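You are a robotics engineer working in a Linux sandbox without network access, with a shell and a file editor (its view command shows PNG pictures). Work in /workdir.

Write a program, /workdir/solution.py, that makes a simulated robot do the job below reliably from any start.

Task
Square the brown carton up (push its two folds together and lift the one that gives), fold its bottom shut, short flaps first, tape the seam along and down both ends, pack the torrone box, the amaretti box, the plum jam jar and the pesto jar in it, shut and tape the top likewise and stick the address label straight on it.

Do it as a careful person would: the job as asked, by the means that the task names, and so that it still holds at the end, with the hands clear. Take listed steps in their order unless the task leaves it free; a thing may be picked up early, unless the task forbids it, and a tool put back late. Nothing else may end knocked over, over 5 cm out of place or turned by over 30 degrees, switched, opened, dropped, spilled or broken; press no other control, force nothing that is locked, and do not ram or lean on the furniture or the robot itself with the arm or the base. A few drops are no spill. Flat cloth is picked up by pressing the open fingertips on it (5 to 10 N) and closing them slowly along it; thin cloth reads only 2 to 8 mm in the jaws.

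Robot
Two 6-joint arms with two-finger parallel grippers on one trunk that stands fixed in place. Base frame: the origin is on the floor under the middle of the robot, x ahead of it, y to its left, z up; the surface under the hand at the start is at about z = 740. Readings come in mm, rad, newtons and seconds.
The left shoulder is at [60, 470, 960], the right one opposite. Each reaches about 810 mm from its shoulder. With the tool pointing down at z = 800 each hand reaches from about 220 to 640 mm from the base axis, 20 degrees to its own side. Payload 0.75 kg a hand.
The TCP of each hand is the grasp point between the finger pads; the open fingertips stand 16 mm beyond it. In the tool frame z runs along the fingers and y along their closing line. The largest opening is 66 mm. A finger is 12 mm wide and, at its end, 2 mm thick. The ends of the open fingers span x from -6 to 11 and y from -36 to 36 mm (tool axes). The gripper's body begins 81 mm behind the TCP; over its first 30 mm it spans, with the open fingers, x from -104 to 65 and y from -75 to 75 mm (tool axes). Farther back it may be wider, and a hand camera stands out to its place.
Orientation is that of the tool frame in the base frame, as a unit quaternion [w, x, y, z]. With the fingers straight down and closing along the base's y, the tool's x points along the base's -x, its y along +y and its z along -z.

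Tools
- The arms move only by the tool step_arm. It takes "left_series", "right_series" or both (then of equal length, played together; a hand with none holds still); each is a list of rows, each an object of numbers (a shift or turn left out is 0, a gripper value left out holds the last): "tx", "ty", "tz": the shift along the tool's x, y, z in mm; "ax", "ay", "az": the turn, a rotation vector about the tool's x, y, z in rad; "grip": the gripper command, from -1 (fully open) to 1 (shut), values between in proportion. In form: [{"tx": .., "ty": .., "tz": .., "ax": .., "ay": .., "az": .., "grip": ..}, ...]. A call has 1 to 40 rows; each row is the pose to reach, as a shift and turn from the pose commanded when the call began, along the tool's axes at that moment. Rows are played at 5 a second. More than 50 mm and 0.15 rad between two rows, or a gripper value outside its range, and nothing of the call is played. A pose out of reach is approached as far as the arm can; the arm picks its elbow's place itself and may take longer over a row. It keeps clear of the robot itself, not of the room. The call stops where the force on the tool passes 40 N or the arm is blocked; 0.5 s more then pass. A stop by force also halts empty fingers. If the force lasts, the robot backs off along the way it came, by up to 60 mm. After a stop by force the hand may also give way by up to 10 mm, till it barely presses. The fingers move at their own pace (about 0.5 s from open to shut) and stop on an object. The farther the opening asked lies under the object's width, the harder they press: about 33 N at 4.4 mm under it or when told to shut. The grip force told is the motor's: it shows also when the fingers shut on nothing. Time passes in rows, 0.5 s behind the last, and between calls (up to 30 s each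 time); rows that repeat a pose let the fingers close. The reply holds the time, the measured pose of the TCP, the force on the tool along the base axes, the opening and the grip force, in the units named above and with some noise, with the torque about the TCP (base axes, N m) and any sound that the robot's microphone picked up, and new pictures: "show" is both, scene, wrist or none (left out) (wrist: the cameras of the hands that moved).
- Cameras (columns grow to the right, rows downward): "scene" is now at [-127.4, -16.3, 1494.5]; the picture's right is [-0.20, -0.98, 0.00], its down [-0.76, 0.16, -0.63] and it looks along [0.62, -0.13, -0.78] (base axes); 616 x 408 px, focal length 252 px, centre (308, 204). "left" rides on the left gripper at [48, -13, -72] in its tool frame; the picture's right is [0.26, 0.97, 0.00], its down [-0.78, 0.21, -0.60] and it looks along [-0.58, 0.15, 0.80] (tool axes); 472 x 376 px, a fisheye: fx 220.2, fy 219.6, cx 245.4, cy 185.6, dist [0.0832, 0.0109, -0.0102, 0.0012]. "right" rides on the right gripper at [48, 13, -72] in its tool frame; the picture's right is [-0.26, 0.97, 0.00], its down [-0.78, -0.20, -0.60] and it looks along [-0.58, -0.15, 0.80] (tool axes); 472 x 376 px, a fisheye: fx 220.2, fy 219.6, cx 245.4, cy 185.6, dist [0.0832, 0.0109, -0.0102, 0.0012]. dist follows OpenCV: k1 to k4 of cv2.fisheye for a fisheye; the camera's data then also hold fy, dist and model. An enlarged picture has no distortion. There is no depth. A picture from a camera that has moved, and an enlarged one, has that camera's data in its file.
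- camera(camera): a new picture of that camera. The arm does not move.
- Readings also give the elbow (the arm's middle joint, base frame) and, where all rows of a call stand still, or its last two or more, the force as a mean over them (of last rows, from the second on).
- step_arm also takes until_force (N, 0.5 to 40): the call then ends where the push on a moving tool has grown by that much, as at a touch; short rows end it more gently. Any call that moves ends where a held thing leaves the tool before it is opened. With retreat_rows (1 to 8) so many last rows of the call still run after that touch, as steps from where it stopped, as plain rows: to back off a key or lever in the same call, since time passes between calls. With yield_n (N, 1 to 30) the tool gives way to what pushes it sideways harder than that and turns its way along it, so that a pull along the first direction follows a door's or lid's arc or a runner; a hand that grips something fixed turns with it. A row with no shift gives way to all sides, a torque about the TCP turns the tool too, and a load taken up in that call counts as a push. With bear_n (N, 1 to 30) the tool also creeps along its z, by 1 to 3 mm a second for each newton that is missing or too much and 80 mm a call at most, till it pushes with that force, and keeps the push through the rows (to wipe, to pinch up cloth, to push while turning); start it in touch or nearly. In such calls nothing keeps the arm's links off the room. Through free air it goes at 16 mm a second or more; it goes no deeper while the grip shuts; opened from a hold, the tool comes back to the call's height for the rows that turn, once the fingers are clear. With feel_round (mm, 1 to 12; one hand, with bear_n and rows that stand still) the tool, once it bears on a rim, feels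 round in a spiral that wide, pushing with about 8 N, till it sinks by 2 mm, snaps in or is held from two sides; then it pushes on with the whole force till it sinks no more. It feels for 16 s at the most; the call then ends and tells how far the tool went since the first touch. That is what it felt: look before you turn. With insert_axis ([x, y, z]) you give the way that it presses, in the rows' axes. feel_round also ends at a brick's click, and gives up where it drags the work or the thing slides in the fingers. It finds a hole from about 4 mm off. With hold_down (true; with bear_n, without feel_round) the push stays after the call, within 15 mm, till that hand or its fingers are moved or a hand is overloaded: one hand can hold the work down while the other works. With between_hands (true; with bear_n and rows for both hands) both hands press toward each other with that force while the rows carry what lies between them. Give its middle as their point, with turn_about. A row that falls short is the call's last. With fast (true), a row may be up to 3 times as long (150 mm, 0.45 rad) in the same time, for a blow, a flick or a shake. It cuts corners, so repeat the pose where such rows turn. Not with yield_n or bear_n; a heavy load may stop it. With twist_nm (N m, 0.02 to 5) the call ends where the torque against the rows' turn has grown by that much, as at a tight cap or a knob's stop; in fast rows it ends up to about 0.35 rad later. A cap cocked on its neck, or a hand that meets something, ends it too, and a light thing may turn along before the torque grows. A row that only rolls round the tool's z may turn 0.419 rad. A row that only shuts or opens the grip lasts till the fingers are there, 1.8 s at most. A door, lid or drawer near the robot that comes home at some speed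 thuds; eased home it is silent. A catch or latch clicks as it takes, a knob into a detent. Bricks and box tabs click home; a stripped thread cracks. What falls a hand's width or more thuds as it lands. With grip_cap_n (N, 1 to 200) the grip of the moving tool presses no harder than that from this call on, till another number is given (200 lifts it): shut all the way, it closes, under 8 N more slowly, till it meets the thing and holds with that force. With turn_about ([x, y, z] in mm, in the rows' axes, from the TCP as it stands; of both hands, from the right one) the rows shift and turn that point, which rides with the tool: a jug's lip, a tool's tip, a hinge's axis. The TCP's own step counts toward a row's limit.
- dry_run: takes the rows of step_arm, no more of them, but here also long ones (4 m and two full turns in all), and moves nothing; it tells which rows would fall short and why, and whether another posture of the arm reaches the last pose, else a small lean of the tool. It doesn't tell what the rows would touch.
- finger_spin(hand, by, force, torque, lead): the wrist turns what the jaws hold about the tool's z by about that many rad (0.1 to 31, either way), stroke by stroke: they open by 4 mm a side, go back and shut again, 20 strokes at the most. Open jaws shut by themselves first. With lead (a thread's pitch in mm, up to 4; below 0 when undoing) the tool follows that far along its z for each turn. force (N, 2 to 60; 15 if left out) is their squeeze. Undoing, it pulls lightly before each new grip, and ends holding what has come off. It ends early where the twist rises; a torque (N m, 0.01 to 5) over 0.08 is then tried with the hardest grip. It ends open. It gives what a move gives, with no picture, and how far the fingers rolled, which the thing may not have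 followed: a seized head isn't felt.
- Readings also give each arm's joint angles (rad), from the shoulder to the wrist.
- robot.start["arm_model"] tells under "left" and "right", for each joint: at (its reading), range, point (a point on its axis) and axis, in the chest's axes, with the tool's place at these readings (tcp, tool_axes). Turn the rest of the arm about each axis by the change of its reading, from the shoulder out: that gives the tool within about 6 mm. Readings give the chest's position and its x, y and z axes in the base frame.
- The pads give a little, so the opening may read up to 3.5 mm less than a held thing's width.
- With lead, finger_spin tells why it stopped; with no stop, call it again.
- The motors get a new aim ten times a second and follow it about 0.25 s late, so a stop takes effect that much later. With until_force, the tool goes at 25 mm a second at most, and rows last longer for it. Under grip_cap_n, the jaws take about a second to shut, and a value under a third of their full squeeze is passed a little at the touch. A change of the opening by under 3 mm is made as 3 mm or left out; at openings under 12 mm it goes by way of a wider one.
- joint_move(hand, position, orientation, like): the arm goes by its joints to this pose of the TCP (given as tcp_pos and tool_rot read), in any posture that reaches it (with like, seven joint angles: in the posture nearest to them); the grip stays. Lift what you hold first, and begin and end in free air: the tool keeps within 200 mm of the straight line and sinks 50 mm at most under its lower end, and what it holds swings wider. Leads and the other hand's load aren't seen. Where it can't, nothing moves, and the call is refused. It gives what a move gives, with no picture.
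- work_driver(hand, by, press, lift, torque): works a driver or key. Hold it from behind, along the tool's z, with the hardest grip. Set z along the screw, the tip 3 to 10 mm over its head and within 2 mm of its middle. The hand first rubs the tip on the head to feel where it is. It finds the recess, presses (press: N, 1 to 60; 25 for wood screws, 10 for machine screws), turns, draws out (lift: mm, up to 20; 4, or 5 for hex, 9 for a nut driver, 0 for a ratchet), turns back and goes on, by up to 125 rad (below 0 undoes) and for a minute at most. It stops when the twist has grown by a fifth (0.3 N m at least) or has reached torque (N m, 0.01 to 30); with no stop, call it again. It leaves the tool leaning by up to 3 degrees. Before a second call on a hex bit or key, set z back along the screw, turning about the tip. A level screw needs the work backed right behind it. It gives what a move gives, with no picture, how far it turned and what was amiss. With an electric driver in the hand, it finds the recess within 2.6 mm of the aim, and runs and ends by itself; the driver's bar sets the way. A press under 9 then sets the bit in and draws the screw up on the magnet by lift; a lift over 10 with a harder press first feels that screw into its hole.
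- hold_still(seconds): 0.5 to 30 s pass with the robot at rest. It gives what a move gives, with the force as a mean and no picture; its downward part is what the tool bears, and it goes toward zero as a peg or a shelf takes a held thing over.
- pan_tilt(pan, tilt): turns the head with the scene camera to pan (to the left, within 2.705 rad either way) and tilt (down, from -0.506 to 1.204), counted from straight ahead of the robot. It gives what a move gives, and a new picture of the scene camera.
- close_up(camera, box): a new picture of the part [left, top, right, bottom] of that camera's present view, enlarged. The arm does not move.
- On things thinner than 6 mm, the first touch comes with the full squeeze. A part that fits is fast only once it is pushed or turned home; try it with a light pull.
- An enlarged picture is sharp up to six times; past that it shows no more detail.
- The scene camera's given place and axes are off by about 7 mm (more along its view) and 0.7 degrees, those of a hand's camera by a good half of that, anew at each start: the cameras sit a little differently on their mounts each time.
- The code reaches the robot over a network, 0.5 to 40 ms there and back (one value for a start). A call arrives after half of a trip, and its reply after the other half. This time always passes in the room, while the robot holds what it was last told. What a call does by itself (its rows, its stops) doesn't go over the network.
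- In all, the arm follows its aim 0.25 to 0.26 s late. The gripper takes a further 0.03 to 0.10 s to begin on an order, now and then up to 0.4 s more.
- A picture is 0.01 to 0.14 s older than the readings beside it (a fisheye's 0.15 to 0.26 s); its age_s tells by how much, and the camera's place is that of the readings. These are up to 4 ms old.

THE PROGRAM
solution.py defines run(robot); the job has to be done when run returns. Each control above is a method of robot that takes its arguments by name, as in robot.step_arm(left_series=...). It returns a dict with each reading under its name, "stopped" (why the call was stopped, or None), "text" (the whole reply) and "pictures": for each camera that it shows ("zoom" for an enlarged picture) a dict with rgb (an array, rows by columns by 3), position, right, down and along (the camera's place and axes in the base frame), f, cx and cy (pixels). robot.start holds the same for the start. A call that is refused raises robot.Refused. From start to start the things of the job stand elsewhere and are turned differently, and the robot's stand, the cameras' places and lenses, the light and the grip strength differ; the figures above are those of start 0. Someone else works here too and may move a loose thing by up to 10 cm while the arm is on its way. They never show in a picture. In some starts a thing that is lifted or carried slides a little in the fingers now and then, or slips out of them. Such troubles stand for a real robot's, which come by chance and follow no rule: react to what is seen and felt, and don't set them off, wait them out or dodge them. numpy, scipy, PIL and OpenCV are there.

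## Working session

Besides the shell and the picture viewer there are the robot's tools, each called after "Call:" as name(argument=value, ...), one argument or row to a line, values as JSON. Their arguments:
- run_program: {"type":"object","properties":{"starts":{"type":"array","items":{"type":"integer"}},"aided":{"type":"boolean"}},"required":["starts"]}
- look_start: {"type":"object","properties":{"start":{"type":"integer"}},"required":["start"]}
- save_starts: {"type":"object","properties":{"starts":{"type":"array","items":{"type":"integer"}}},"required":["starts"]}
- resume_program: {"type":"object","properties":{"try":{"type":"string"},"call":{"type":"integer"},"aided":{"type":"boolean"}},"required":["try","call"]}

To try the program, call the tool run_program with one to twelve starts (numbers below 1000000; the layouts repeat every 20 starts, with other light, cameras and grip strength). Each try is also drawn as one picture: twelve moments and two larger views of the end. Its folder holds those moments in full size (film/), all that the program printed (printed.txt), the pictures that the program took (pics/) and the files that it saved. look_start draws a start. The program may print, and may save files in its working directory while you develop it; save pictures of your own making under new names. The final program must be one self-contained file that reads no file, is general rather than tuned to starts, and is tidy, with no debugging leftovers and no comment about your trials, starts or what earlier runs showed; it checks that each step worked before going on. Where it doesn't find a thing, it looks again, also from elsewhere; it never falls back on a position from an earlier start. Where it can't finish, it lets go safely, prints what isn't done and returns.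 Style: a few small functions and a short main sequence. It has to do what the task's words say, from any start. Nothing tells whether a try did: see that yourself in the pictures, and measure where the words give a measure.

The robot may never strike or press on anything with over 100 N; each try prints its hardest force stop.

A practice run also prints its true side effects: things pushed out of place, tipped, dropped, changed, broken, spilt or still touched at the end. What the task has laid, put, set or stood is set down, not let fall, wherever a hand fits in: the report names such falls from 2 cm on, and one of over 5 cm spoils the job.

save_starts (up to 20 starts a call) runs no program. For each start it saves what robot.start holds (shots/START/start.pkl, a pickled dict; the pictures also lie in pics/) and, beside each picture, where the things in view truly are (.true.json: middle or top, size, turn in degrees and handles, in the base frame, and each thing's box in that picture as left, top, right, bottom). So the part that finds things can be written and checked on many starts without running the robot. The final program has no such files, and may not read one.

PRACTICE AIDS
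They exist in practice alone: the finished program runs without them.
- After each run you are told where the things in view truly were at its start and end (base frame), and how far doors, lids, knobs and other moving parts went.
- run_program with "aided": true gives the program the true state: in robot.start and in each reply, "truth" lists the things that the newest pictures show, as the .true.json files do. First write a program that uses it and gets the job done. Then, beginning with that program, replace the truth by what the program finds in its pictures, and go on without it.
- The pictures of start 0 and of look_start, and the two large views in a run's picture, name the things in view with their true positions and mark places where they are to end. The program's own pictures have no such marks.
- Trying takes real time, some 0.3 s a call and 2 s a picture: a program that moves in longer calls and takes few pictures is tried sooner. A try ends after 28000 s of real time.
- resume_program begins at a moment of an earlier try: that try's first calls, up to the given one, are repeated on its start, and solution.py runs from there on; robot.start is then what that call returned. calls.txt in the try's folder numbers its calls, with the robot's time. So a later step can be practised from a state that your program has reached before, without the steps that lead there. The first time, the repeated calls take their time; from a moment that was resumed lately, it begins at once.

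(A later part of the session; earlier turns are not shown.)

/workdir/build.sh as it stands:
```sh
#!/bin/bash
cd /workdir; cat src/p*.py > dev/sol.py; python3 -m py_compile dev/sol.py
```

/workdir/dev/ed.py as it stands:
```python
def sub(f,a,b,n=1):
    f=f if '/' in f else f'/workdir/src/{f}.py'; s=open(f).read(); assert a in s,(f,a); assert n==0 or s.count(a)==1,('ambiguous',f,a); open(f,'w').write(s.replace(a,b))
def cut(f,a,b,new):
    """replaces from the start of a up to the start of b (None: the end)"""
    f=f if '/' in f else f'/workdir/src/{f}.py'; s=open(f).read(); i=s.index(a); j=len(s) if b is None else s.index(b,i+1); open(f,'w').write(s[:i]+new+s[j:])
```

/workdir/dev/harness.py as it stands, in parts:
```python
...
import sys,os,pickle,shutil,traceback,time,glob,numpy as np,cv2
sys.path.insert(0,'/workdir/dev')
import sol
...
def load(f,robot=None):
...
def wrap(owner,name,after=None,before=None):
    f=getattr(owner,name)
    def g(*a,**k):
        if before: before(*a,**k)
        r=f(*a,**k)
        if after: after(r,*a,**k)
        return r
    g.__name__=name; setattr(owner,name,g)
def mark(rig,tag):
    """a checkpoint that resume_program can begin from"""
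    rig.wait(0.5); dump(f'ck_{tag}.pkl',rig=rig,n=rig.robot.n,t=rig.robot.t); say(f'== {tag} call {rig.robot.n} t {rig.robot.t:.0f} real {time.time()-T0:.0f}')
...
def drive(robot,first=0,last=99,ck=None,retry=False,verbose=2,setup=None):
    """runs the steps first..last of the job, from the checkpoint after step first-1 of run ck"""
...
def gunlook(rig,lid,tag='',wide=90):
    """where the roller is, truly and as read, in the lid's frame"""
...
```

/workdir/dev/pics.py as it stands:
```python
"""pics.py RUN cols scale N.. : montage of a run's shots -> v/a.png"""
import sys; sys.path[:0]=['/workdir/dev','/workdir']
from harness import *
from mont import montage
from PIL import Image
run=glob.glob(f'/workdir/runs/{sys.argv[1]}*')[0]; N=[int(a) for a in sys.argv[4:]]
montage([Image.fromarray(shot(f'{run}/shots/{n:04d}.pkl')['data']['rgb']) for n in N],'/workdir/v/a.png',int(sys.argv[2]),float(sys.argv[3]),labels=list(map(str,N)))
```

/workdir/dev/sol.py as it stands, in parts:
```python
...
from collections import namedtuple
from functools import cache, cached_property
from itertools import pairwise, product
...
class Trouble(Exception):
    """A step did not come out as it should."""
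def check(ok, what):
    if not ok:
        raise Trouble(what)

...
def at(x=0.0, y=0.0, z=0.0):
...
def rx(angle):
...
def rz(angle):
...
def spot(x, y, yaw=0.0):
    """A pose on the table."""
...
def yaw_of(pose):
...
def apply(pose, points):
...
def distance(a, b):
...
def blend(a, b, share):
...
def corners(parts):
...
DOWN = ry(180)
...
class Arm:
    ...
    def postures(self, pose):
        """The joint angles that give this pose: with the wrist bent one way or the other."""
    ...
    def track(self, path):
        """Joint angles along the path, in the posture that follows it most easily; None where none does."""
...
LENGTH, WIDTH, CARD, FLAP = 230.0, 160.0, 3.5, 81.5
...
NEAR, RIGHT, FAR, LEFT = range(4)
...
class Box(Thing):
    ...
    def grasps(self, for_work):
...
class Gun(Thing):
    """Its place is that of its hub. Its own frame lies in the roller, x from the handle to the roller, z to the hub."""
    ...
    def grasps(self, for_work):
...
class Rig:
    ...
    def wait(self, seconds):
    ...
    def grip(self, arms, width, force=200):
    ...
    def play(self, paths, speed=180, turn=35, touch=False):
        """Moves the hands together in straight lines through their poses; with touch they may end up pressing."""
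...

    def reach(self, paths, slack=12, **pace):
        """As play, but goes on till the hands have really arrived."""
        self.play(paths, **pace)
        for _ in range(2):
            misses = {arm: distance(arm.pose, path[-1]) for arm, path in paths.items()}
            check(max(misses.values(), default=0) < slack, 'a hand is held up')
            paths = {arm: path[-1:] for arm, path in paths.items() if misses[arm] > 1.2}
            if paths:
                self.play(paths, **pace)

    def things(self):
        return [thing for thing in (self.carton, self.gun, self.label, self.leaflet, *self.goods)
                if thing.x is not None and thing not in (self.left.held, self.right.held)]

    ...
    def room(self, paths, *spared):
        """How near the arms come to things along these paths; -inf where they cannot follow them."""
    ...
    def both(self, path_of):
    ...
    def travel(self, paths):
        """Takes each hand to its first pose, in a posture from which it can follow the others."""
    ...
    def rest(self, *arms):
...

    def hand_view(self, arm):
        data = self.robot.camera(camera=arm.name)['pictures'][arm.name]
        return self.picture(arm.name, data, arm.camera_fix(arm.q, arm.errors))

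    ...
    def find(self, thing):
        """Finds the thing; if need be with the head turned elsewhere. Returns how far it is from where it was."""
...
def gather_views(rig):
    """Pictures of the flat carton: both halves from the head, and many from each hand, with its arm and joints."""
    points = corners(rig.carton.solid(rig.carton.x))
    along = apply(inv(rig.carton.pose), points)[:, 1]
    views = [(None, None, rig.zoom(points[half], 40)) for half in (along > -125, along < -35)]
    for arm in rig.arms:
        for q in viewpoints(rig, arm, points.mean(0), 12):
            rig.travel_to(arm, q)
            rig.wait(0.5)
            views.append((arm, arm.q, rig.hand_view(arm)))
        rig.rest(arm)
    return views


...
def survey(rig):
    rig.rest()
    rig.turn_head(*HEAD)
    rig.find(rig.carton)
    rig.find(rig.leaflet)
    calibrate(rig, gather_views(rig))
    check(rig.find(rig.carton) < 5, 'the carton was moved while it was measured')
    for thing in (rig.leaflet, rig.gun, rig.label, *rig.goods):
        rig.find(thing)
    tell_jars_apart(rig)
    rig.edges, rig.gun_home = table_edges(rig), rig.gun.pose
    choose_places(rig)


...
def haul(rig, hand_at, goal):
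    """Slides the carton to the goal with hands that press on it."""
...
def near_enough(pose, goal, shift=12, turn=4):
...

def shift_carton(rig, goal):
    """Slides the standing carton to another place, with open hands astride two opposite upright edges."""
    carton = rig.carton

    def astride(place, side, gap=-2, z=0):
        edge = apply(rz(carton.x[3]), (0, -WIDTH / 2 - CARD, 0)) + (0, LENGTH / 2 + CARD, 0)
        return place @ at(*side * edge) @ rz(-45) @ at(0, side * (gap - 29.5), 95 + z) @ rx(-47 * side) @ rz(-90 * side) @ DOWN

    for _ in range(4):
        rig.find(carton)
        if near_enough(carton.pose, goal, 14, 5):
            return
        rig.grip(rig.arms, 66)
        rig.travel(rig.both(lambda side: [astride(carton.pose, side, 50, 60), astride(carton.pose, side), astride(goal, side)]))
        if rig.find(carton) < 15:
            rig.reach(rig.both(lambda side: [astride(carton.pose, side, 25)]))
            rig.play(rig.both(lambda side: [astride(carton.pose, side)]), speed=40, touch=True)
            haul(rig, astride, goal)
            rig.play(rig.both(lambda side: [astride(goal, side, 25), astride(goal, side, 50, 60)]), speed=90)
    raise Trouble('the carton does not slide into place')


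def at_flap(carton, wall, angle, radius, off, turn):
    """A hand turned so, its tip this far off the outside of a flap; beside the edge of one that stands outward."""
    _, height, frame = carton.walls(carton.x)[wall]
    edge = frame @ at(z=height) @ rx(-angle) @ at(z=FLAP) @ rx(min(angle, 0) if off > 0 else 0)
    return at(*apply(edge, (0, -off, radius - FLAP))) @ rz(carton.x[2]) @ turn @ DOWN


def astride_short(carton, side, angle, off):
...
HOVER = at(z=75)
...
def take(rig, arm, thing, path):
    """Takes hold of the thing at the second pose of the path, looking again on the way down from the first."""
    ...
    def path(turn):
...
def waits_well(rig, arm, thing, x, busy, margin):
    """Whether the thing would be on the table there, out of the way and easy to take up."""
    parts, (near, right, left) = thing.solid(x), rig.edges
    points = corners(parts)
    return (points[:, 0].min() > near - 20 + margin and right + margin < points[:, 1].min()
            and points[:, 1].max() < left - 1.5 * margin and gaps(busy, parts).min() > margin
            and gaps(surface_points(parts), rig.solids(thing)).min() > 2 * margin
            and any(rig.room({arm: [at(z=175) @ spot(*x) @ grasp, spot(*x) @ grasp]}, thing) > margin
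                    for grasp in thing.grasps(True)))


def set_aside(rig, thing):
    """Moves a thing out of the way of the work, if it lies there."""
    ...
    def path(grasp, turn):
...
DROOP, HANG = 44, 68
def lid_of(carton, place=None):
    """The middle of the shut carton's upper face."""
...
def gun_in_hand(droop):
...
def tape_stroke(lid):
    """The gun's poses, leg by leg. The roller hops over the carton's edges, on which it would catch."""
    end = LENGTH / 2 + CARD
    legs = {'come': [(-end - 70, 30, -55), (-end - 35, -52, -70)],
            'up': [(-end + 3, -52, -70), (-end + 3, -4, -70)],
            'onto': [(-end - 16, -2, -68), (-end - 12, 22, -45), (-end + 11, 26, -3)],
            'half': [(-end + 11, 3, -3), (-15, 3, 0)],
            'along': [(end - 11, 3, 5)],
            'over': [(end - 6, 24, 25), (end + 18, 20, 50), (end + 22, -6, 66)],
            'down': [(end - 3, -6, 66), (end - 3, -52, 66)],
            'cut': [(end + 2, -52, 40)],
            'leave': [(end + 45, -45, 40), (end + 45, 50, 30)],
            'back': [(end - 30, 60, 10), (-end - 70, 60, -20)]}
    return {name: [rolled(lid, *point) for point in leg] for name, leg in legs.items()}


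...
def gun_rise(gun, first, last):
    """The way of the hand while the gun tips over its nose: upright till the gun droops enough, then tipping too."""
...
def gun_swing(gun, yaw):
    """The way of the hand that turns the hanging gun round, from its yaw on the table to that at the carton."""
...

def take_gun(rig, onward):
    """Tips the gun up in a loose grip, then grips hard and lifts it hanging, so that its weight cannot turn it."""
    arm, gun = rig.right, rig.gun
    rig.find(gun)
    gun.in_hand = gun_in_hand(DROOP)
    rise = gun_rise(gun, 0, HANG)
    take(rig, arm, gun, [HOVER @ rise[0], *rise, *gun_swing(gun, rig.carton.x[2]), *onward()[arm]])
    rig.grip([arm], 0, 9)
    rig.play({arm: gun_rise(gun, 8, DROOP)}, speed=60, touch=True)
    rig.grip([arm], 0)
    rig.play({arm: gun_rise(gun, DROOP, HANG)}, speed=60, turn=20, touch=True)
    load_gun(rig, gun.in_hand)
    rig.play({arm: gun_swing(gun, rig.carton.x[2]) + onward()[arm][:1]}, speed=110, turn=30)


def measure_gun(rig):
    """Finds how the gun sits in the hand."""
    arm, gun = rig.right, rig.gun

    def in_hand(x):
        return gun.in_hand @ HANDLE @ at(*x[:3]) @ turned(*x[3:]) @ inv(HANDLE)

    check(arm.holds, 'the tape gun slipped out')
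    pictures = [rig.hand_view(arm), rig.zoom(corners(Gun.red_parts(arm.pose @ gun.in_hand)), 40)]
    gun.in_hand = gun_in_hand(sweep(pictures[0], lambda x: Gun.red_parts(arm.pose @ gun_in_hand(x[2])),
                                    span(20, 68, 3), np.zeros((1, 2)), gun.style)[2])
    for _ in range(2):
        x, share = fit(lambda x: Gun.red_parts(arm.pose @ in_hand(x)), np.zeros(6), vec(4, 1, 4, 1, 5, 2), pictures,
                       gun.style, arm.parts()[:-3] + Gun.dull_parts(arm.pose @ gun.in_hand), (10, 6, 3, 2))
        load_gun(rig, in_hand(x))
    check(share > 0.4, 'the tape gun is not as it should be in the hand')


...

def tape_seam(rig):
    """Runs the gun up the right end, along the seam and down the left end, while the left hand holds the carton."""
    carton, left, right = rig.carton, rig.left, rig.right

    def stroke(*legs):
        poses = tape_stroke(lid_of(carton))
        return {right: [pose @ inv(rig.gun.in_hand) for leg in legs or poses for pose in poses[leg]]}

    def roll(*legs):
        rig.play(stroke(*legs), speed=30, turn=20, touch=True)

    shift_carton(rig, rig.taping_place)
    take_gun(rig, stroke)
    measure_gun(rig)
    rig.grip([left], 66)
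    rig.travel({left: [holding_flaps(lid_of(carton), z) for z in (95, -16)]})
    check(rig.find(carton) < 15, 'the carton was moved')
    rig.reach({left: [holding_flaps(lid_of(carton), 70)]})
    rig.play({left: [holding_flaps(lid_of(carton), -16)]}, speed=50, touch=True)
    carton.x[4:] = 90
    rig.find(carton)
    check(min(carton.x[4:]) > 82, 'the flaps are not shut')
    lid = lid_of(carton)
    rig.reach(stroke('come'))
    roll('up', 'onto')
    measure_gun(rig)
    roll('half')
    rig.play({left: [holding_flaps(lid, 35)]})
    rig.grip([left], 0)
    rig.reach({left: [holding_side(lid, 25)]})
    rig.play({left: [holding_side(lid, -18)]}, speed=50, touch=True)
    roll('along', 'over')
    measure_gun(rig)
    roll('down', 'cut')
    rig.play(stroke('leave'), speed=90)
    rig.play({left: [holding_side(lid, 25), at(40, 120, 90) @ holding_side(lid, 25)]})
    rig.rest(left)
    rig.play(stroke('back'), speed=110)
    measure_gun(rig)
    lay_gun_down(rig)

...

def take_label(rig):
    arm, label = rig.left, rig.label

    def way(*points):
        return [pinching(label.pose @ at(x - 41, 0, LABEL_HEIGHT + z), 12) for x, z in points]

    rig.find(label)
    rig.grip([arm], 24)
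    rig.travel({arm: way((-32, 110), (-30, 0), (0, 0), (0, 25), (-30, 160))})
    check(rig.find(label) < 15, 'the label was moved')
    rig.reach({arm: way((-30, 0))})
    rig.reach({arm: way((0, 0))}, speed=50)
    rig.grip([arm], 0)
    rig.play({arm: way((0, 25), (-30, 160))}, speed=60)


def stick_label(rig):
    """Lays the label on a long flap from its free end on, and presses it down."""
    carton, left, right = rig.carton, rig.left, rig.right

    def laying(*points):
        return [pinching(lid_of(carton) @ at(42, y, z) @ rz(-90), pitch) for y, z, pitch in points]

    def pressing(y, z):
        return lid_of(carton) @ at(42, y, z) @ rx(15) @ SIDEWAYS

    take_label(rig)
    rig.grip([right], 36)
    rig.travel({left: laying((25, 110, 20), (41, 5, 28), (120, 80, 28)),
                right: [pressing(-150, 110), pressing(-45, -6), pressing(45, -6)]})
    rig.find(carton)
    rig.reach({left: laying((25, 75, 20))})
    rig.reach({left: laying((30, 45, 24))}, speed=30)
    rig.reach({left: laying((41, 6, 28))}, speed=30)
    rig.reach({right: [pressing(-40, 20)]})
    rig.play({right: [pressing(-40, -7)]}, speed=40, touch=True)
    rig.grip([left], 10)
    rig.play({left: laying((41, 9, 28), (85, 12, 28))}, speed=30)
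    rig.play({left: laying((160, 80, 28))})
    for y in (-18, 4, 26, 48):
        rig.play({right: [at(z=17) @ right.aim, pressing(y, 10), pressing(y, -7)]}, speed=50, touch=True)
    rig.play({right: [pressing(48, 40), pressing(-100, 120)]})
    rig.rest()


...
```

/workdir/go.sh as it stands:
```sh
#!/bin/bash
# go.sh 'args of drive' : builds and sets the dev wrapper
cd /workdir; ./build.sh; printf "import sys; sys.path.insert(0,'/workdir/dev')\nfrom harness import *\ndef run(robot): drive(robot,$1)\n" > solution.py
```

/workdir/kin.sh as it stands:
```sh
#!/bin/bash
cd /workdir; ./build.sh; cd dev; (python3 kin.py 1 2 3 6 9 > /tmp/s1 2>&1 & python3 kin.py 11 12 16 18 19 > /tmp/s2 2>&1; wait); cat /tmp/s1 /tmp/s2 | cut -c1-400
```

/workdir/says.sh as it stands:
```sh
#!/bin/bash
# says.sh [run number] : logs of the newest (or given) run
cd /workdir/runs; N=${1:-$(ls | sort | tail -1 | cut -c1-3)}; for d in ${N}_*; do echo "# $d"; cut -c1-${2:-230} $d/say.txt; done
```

View /workdir/v/a.png

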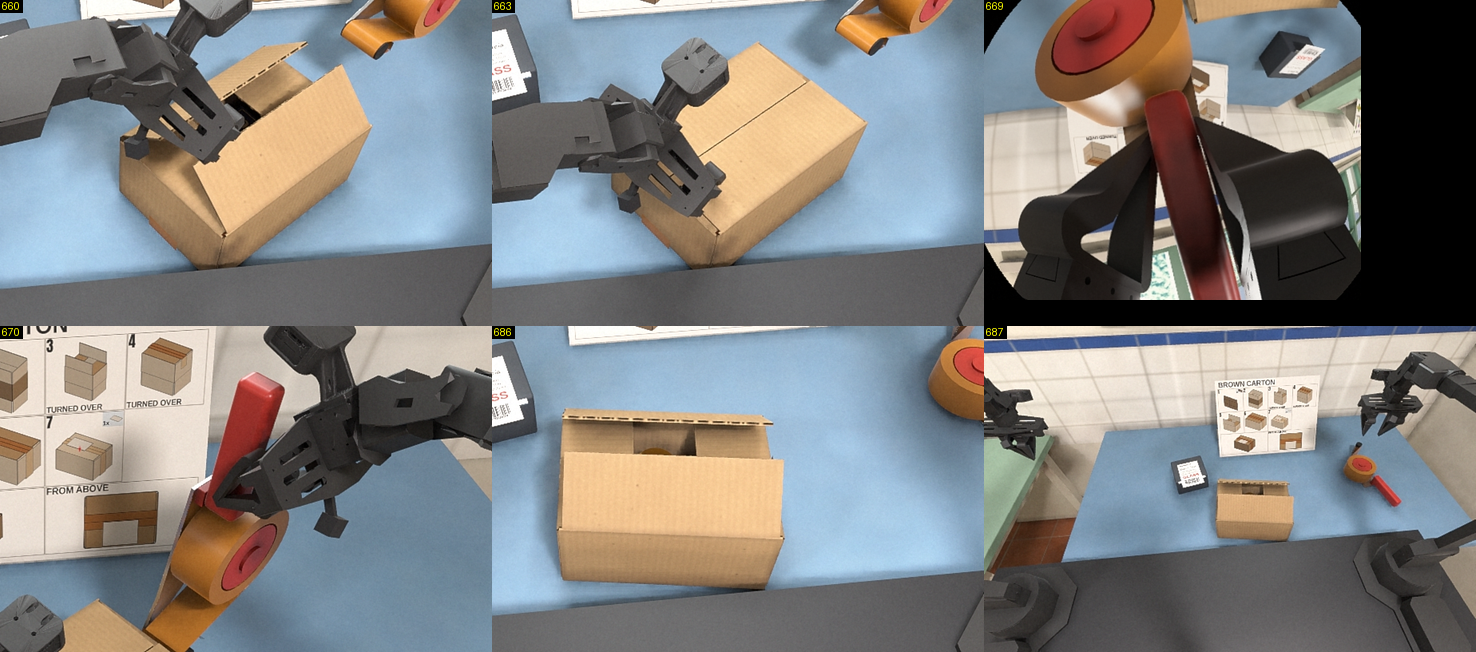

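```bash
cd /workdir; cat > /tmp/e2.py <<'EOF'
import sys; sys.path.insert(0,'/workdir/dev')
from ed import *
sub('p9',"""    legs = {'come': [(-end - 70, 30, -55), (-end - 35, -52, -70)],
            'up': [(-end + 3, -52, -70), (-end + 3, -4, -70)],""","""    legs = {'come': [(-end - 70, 30, -55), (-end - 35, -46, -62)],
            'up': [(-end + 3, -48, -62), (-end + 3, -28, -70), (-end + 3, -4, -70)],""")
sub('p9',"""    roll('up', 'onto')
""","""    roll('up')
    rig.reach(stroke('onto'), speed=50, turn=25)
""")
sub('p9',"""    roll('along', 'over')
""","""    roll('along')
    rig.reach(stroke('over'), speed=50, turn=25)
""")
sub('p9',"""    shift_carton(rig, rig.taping_place)
""","""    carton.x[4:][[NEAR, FAR]] = 50
    shift_carton(rig, rig.taping_place)
""")
sub('p9',"""def take_gun(rig, onward):""","""def gun_pickup(rig, x):
    \"\"\"The way of the hand that takes the gun up from this place and turns it round.\"\"\"
    gun = Gun()
    gun.x, gun.in_hand = x, gun_in_hand(DROOP)
    rise = gun_rise(gun, 0, HANG)
    return [HOVER @ rise[0], *rise, *gun_swing(gun, yaw_of(rig.taping_place))]


def take_gun(rig, onward):""")
sub('p9',"""    gun.in_hand = gun_in_hand(DROOP)
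    rise = gun_rise(gun, 0, HANG)
    take(rig, arm, gun, [HOVER @ rise[0], *rise, *gun_swing(gun, rig.carton.x[2]), *onward()[arm]])
""","""    if rig.room({arm: gun_pickup(rig, gun.x)}, gun) < 0:
        set_aside(rig, gun)
    gun.in_hand = gun_in_hand(DROOP)
    take(rig, arm, gun, gun_pickup(rig, gun.x) + onward()[arm])
""")
sub('p8',"""            and any(rig.room({arm: [at(z=175) @ spot(*x) @ grasp, spot(*x) @ grasp]}, thing) > margin
                    for grasp in thing.grasps(True)))""","""            and any(rig.room({arm: path}, thing) > margin for path in pickups))""")
sub('p8',"""    points = corners(parts)
    return (points""","""    points = corners(parts)
    pickups = [gun_pickup(rig, x + (6, 0, -turn)) for turn in [margin / 3]] if thing is rig.gun else [
        [at(z=175) @ spot(*x) @ grasp, spot(*x) @ grasp] for grasp in thing.grasps(True)]
    return (points""")
sub('p8',"[gun_pickup(rig, x + (6, 0, -turn)) for turn in [margin / 3]]","[gun_pickup(rig, x + (margin, 0, -margin / 3))]")
sub('p5',"""    def hand_view(self, arm):
""","""    def hand_view(self, arm):
        self.wait(0.5)
""")
sub('p6',"""            rig.wait(0.5)
""","")
cut('p5',"    def reach(self","    def things",'''    def reach(self, paths, slack=12, **pace):
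        """As play, but goes on till the hands have really arrived."""
        for limit in (slack, min(slack, 8), min(slack, 5)):
            self.play(paths, **pace)
            misses = {arm: distance(arm.pose, path[-1]) for arm, path in paths.items()}
            check(max(misses.values()) < limit, 'a hand is held up')
            paths = {arm: path[-1:] for arm, path in paths.items() if misses[arm] > 1.2}
            if not paths:
                return

''')
cut('p7',"def shift_carton","def at_flap",'''def shift_carton(rig, goal):
    """Slides the standing carton to another place, with open hands astride two opposite upright edges."""
    carton = rig.carton

    def astride(place, side, gap=-2, z=0, roll=None):
        edge = apply(rz(carton.x[3]), (0, -WIDTH / 2 - CARD, 0)) + (0, LENGTH / 2 + CARD, 0)
        return (place @ at(*side * edge) @ rz(-45) @ at(0, side * (gap - 29.5), 95 + z) @ rx(-47 * side)
                @ rz(side * (roll or rolls[side])) @ DOWN)

    def way(side, roll=None):
        return [astride(place, side, gap, z, roll) for place, gap, z in (
            (carton.pose, 50, 60), (carton.pose, -2, 0), (goal, -2, 0), (goal, 50, 60))]

    for _ in range(4):
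        rig.find(carton)
        if near_enough(carton.pose, goal, 14, 5):
            return
        rig.grip(rig.arms, 66)
        rolls = {arm.side: 90 if arm.track(way(arm.side, -90)) is None else -90 for arm in rig.arms}
        rig.travel(rig.both(way))
        if rig.find(carton) < 15:
            rig.reach(rig.both(lambda side: [astride(carton.pose, side, 25)]))
            rig.play(rig.both(lambda side: [astride(carton.pose, side)]), speed=40, touch=True)
            haul(rig, astride, goal)
            rig.play(rig.both(lambda side: [astride(goal, side, 25), astride(goal, side, 50, 60)]), speed=90)
    raise Trouble('the carton does not slide into place')


''')
EOF
python3 /tmp/e2.py; ./kin.sh; cat > /tmp/t3.py <<'EOF'
import sys; sys.path.insert(0,'/workdir/dev')
from harness import *
from sol import *
rig=load('runs/082_start19/ck_16.pkl')['rig']; c=rig.carton
def astride(place, side, gap, z, roll):
    edge = apply(rz(c.x[3]), (0, -WIDTH / 2 - CARD, 0)) + (0, LENGTH / 2 + CARD, 0)
    return (place @ at(*side * edge) @ rz(-45) @ at(0, side * (gap - 29.5), 95 + z) @ rx(-47 * side) @ rz(side * roll) @ DOWN)
for goal in (rig.taping_place,rig.packing_place):
 for x,y,yaw in product((290,340,420),(-280,-120,20,100),(-20,0,25,50)):
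    P=spot(x,y,yaw); r=[[arm.track([astride(p,arm.side,g,z,roll) for p,g,z in((P,50,60),(P,-2,0),(goal,-2,0),(goal,50,60))]) is not None for roll in(-90,90)] for arm in rig.arms]
    if not all(map(any,r)): print((x,y,yaw),'lr'[any(r[0])],end=' ')
 print()
EOF
python3 /tmp/t3.py
```

```text
1 sim 914s 373 calls cpu 14s [18 l:bend=8@1744]
2 sim 944s 391 calls cpu 16s [9 l:trunk=5@1315] [16 l:bend=8@1315]
3 sim 936s 386 calls cpu 15s [9 l:trunk=5@1315] [16 l:bend=8@1315]
6 sim 931s 385 calls cpu 15s [9 l:trunk=5@1315] [16 l:bend=8@1315]
9 sim 933s 385 calls cpu 15s [9 l:trunk=5@1315] [16 l:bend=8@1315]
11 sim 940s 387 calls cpu 16s [9 l:trunk=5@1315] [16 l:bend=8@1315] [18 l:trunk=0@1717]
12 sim 929s 383 calls cpu 14s 
16 sim 928s 384 calls cpu 15s [9 l:trunk=5@1315] [16 l:bend=8@1315]
18 sim 934s 384 calls cpu 15s 
19 sim 943s 389 calls cpu 14s [9 l:trunk=5@1315] [16 l:bend=8@1315]
(290, -280, -20) l (290, -280, 0) l (290, -120, -20) l (340, -280, -20) l (340, -280, 0) l (340, -120, -20) l (340, 20, -20) l (420, -280, -20) l (420, -280, 0) l (420, -280, 25) l (420, -120, -20) l (420, -120, 0) l (420, 20, -20) l (420, 20, 0) l (420, 100, -20) l 
(290, -280, -20) l (290, -280, 0) l (290, -120, -20) l (340, -280, -20) l (340, -280, 0) l (340, -120, -20) l (340, 20, -20) l (420, -280, -20) l (420, -280, 0) l (420, -280, 25) l (420, -120, -20) l (420, -120, 0) l (420, 20, -20) l (420, 20, 0) l (420, 100, -20) l 
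```

```bash
cd /workdir; cat >> /tmp/t3.py <<'EOF'
arm=rig.left
for P in (rig.packing_place,spot(420,20,0),spot(340,20,-20),spot(326,-120,-8),rig.taping_place):
    for g,z in((50,60),(-2,0)):
        p=astride(P,1,g,z,-90); w=apply(p,(0,0,-216)); print(I([*P[:2,3],yaw_of(P)]),g,I(w),'%.0f'%norm(w-arm.points[1]),[np.round(q,2).tolist() for q in arm.postures(p)])
EOF
sed -i 's/^for goal in (rig.taping_place,rig.packing_place)/for goal in ()/' /tmp/t3.py; python3 /tmp/t3.py
```

```text
[325 9 0] 50 [535 257 1042] 527 [[0.42, 0.69, 1.25, 0.79, 1.55, -2.08], [0.42, 0.69, 1.25, -2.35, -1.55, 1.06]]
[325 9 0] -2 [498 220 982] 505 [[0.52, 0.73, 1.39, 0.84, 1.36, -2.15], [0.52, 0.73, 1.39, -2.3, -1.36, 1.0]]
[420 20 0] 50 [630 268 1042] 610 []
[420 20 0] -2 [593 231 982] 584 [[0.42, 1.04, 0.77, 0.8, 1.64, -2.0], [0.42, 1.04, 0.77, -2.35, -1.64, 1.14]]
[340 20 -20] 50 [622 181 1042] 637 []
[340 20 -20] -2 [575 159 982] 602 [[0.54, 1.17, 0.53, 0.73, 1.88, -2.08]]
[326 -120 -8] 50 [568 96 1042] 636 []
[326 -120 -8] -2 [527 65 982] 618 []
[335 -204 34] 50 [370 119 1042] 476 [[0.85, 0.54, 1.53, 1.02, 0.75, -1.54], [0.85, 0.54, 1.53, -2.12, -0.75, 1.6]]
[335 -204 34] -2 [360 68 982] 502 [[0.93, 0.74, 1.38, 1.07, 0.66, -1.55], [0.93, 0.74, 1.38, -2.08, -0.66, 1.59]]
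```

```bash
cd /workdir; cat > /tmp/e2.py <<'EOF'
import sys; sys.path.insert(0,'/workdir/dev')
from ed import *
cut('p7',"def shift_carton","def at_flap",'''def astride_edge(carton, diagonal, place, side, gap=-2, z=0):
    """An open hand astride an upright edge of the standing carton, on one of its diagonals."""
    edge = apply(rz(carton.x[3]), (0, -diagonal * (WIDTH / 2 + CARD), 0)) + (0, LENGTH / 2 + CARD, 0)
    return (place @ at(*side * edge) @ rz(-45 * diagonal) @ at(0, side * (gap - 29.5), 95 + z) @ rx(-47 * side)
            @ rz(-90 * side) @ DOWN)


def shift_carton(rig, goal):
    """Slides the standing carton to another place, held by two opposite edges; if need be in two stages."""
    carton = rig.carton

    def ways(stage, astride):
        return rig.both(lambda side: [astride(carton.pose, side, 50, 60), astride(carton.pose, side),
                                      astride(stage, side), astride(stage, side, 50, 60)])

    for _ in range(5):
        rig.find(carton)
        if near_enough(carton.pose, goal, 14, 5):
            return
        rig.grip(rig.arms, 66)
        options = ((blend(carton.pose, goal, share), partial(astride_edge, carton, diagonal))
                   for share in (1, 0.5, 0.25) for diagonal in (1, -1))
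        stage, astride = next((option for option in options if rig.room(ways(*option), carton) > -5), (None, None))
        check(astride, 'the hands cannot get hold of the carton')
        rig.travel(ways(stage, astride))
        if rig.find(carton) < 15:
            rig.reach(rig.both(lambda side: [astride(carton.pose, side, 25)]))
            rig.play(rig.both(lambda side: [astride(carton.pose, side)]), speed=40, touch=True)
            haul(rig, astride, stage)
            rig.play(rig.both(lambda side: [astride(stage, side, 25), astride(stage, side, 50, 60)]), speed=90)
    raise Trouble('the carton does not slide into place')


''')
sub('p1',"from functools import cache, cached_property","from functools import cache, cached_property, partial")
EOF
python3 /tmp/e2.py; ./kin.sh | cut -c1-150; cat > solution.py <<'EOF'
import sys; sys.path.insert(0,'/workdir/dev')
from harness import *
def setup(rig):
    def after(r,rig): gunlook(rig,sol.lid_of(rig.carton),'measured')
    wrap(sol,'measure_gun',after)
    def look(r,rig):
        lid=sol.lid_of(rig.carton); arm=rig.right; rig.find(rig.carton)
        rig.travel({arm:[lid@sol.at(0,-215,40)@sol.rx(40)@sol.SIDEWAYS]}); rig.hand_view(arm); rig.rest(arm)
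    wrap(sol,'tape_seam',look)
    wrap(sol,'take_label',lambda r,rig:(rig.hand_view(rig.left),mark(rig,'label')))
    wrap(sol,'stick_label',lambda r,rig:rig.find(rig.carton))
def run(robot): drive(robot,17,19,ck='082_start19',verbose=1,setup=setup)
EOF
```

```text
1 sim 914s 373 calls cpu 13s [18 l:bend=8@1749]
2 sim 944s 391 calls cpu 15s [9 l:trunk=5@1320] [16 l:bend=8@1320]
3 sim 936s 386 calls cpu 14s [9 l:trunk=5@1320] [16 l:bend=8@1320]
6 sim 931s 385 calls cpu 14s [9 l:trunk=5@1320] [16 l:bend=8@1320]
9 sim 933s 385 calls cpu 13s [9 l:trunk=5@1320] [16 l:bend=8@1320]
11 sim 940s 387 calls cpu 14s [9 l:trunk=5@1320] [16 l:bend=8@1320] [18 l:trunk=0@1722]
12 sim 929s 383 calls cpu 13s 
16 sim 928s 384 calls cpu 13s [9 l:trunk=5@1320] [16 l:bend=8@1320]
18 sim 934s 384 calls cpu 15s 
19 sim 943s 389 calls cpu 13s [9 l:trunk=5@1320] [16 l:bend=8@1320]
```

Call:
resume_program(
  try="082_start19",
  call=623,
  aided=true,
)

```text
start 19: the program ran to its end; ended at 1114 s after 164 calls; force stops 0; side effects: none; picture: runs/083_start19/film.png
truly, at the start (base frame, mm): brown carton middle [386.0, -151.0, 742.0], turned -124.0 degrees; torrone box middle [296.0, 94.0, 755.0], turned -91.0 degrees; brown carton inside top [345.0, -124.0, 823.0], turned -124.0 degrees; amaretti box middle [393.0, 90.0, 758.0], turned -89.0 degrees; plum jam jar middle [262.0, 219.0, 770.0], turned -55.0 degrees; pesto jar middle [380.0, 220.0, 770.0], turned -88.0 degrees; address label middle [490.0, 82.0, 815.0], turned -77.0 degrees; brown carton left wall middle [405.0, -122.0, 748.0], turned to 2.0 degrees (shut 90.0, open 0.0); brown carton left top flap middle [482.0, -174.0, 748.0], turned to 0.0 degrees (shut 90.0, open 0.0); brown carton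 front top flap middle [466.0, -205.0, 742.0], turned to 0.0 degrees (shut 90.0, open 0.0); brown carton back wall middle [297.0, -284.0, 751.0], turned to 178.0 degrees (shut 90.0, open 0.0); brown carton left bottom flap middle [329.0, -71.0, 748.0], turned to 0.0 degrees (shut 90.0, open 0.0); brown carton front bottom flap middle [306.0, -98.0, 742.0], turned to 0.0 degrees (shut 90.0, open 0.0); brown carton back top flap middle [377.0, -338.0, 751.0], turned to 0.0 degrees (shut 90.0, open 0.0); brown carton back bottom flap middle [217.0, -231.0, 751.0], turned to 0.0 degrees (shut 90.0, open 0.0); label feeder middle [515.0, 88.0, 777.0], turned -77.0 degrees
truly, at the end (base frame, mm): brown carton middle [397.0, -155.0, 797.0], turned -58.0 degrees; address label middle [362.0, -180.0, 855.0], turned -147.0 degrees; brown carton right top flap middle [370.0, -267.0, 847.0], turned to 93.3 degrees (shut 90.0, open 0.0); red tape gun middle [357.0, -535.0, 769.0], turned 0.0 degrees; brown carton right wall middle [393.0, -300.0, 797.0], turned to 87.7 degrees (shut 90.0, open 0.0); brown carton back top flap middle [297.0, -227.0, 853.0], turned to 90.2 degrees (shut 90.0, open 0.0); brown carton front top flap middle [363.0, -177.0, 853.0], turned to 90.3 degrees (shut 90.0, open 0.0); brown carton back wall middle [263.0, -248.0, 797.0], turned to 92.3 degrees (shut 90.0, open 0.0); brown carton left top flap middle [290.0, -137.0, 849.0], turned to 90.0 degrees (shut 90.0, open 0.0)
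truly, parts that move: brown carton left wall turns from 90 (shut) to 0 (open) degrees: 2 at the start, 2 to 87.7 on the way, 87.7 at the end; brown carton left top flap turns from 90 (shut) to 0 (open) degrees: 0 at the start, -111.8 to 143.7 on the way, 90 at the end; brown carton front top flap turns from 90 (shut) to 0 (open) degrees: 0 at the start, -108.6 to 90.3 on the way, 90.3 at the end; brown carton back wall turns from 90 (shut) to 0 (open) degrees: 178 at the start, 92.3 to 178 on the way, 92.3 at the end; brown carton left bottom flap turns from 90 (shut) to 0 (open) degrees: 0 at the start, 0 to 93.4 on the way, 89.7 at the end; brown carton front bottom flap turns from 90 (shut) to 0 (open) degrees: 0 at the start, 0 to 90.4 on the way, 90 at the end; brown carton back top flap turns from 90 (shut) to 0 (open) degrees: 0 at the start, 0 to 90.3 on the way, 90.2 at the end; brown carton back bottom flap turns from 90 (shut) to 0 (open) degrees: 0 at the start, 0 to 90.5 on the way, 90 at the end
```

```bash
cd /workdir; ./says.sh; ls runs/083*/shots | tr '\n' ' '
```

```text
# 083_start19
   624 head carton 0.97 [332 12 3 92 51 93 48 101] err[2 1 1] kt48 k92 fB90 ft46 lB90 lt89 l88 rB90 rt93 r88
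   630 head carton 0.99 [332 12 3 92 51 94 45 102] err[2 1 1] kt48 k92 ft46 lB90 lt89 l88 rB90 rt93 r88
   637 head carton 0.95 [335 -203 33 92 46 94 45 104] err[4 1 1] kt48 k92 ft46 lB90 lt89 l88 rB90 rt93 r88
 g661 measured read [-7 -193 24 -54 -2] true [-6 -192 27 -56 -1] C [-0 3 -1 797] F [-4 7 -3] w21.7 kt48 fB90 ft46 
   665 head carton 0.94 [335 -203 33 92 46 93 46 104] err[4 0 1] kt48 k92 fB90 ft46 lB90 lt89 l88 rt93
   670 head carton 0.88 [335 -203 33 92 91 89 91 90] err[5 -0 1] kB90 kt90 k92 fB90 ft90 lB90 lt90 l88
 g681 measured read [7 -112 29 -1 3] true [5 -109 27 -2 1] C [0 4 -1 797] F [3 -0 -5] w21.7 kB90 kt90 fB90 ft90 
 g695 measured read [-4 139 -7 65 -2] true [-3 141 -13 64 -2] C [-1 3 -1 797] F [5 9 -6] w21.7 kt90 fB90 ft90 
 g704 measured read [2 -184 63 -22 1] true [-1 -182 62 -23 -0] C [-1 3 -1 797] F [-5 6 -6] w21.7 kt90 ft90 
   711 head carton 0.92 [336 -203 33 92 90 89 92 90] err[5 1 1] kB90 kt90 k92 ft90 lt90 rB90 rt93 r88
== 17 call 716 t 1037 real 612
== label call 732 t 1053 real 625
   736 head carton 0.86 [336 -203 33 92 86 88 92 90] err[5 1 1] kt90 k92 fB90 ft90 lB90 lt90 l88 rt93 r88
   759 head carton 0.90 [333 -198 33 92 91 88 92 90] err[6 0 1] kB90 kt90 k92 ft90 lt90 rB90 rt93 r88
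== 18 call 760 t 1091 real 671
== 19 call 787 t 1114 real 690
0624.pkl 0630.pkl 0637.pkl 0638.pkl 0643.pkl 0648.pkl 0659.pkl 0660.pkl 0661.pkl 0665.pkl 0670.pkl 0679.pkl 0680.pkl 0681.pkl 0693.pkl 0694.pkl 0695.pkl 0702.pkl 0703.pkl 0704.pkl 0711.pkl 0714.pkl 0717.pkl 0721.pkl 0731.pkl 0736.pkl 0759.pkl 0761.pkl 0765.pkl 0770.pkl 0785.pkl 
```

```bash
cd /workdir; python3 dev/pics.py 083 3 0.8 711 714 721 731 736 759
```

```text
(no output)
```

View /workdir/v/a.png

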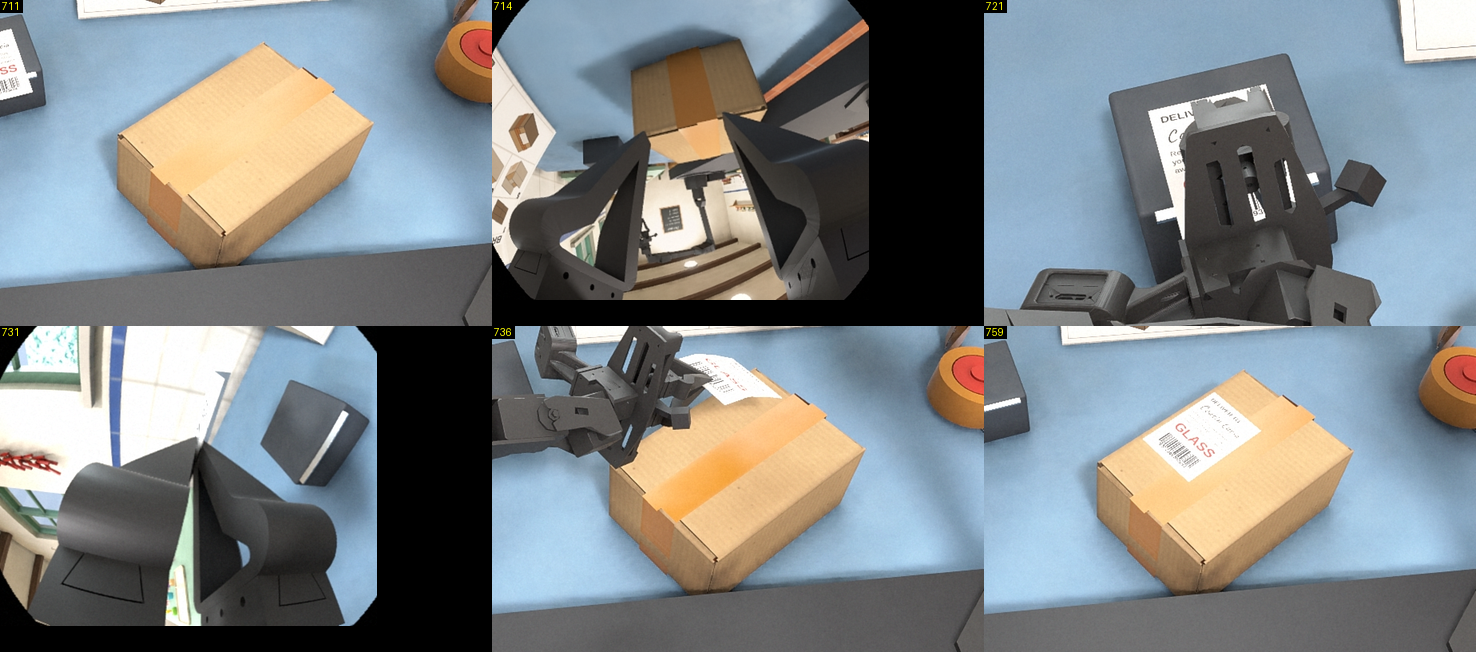

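```bash
cd /workdir
cp dev/sol.py state/sol_083.py; ./go.sh "0,19,verbose=0,retry=True"
```

```text
(no output)
```

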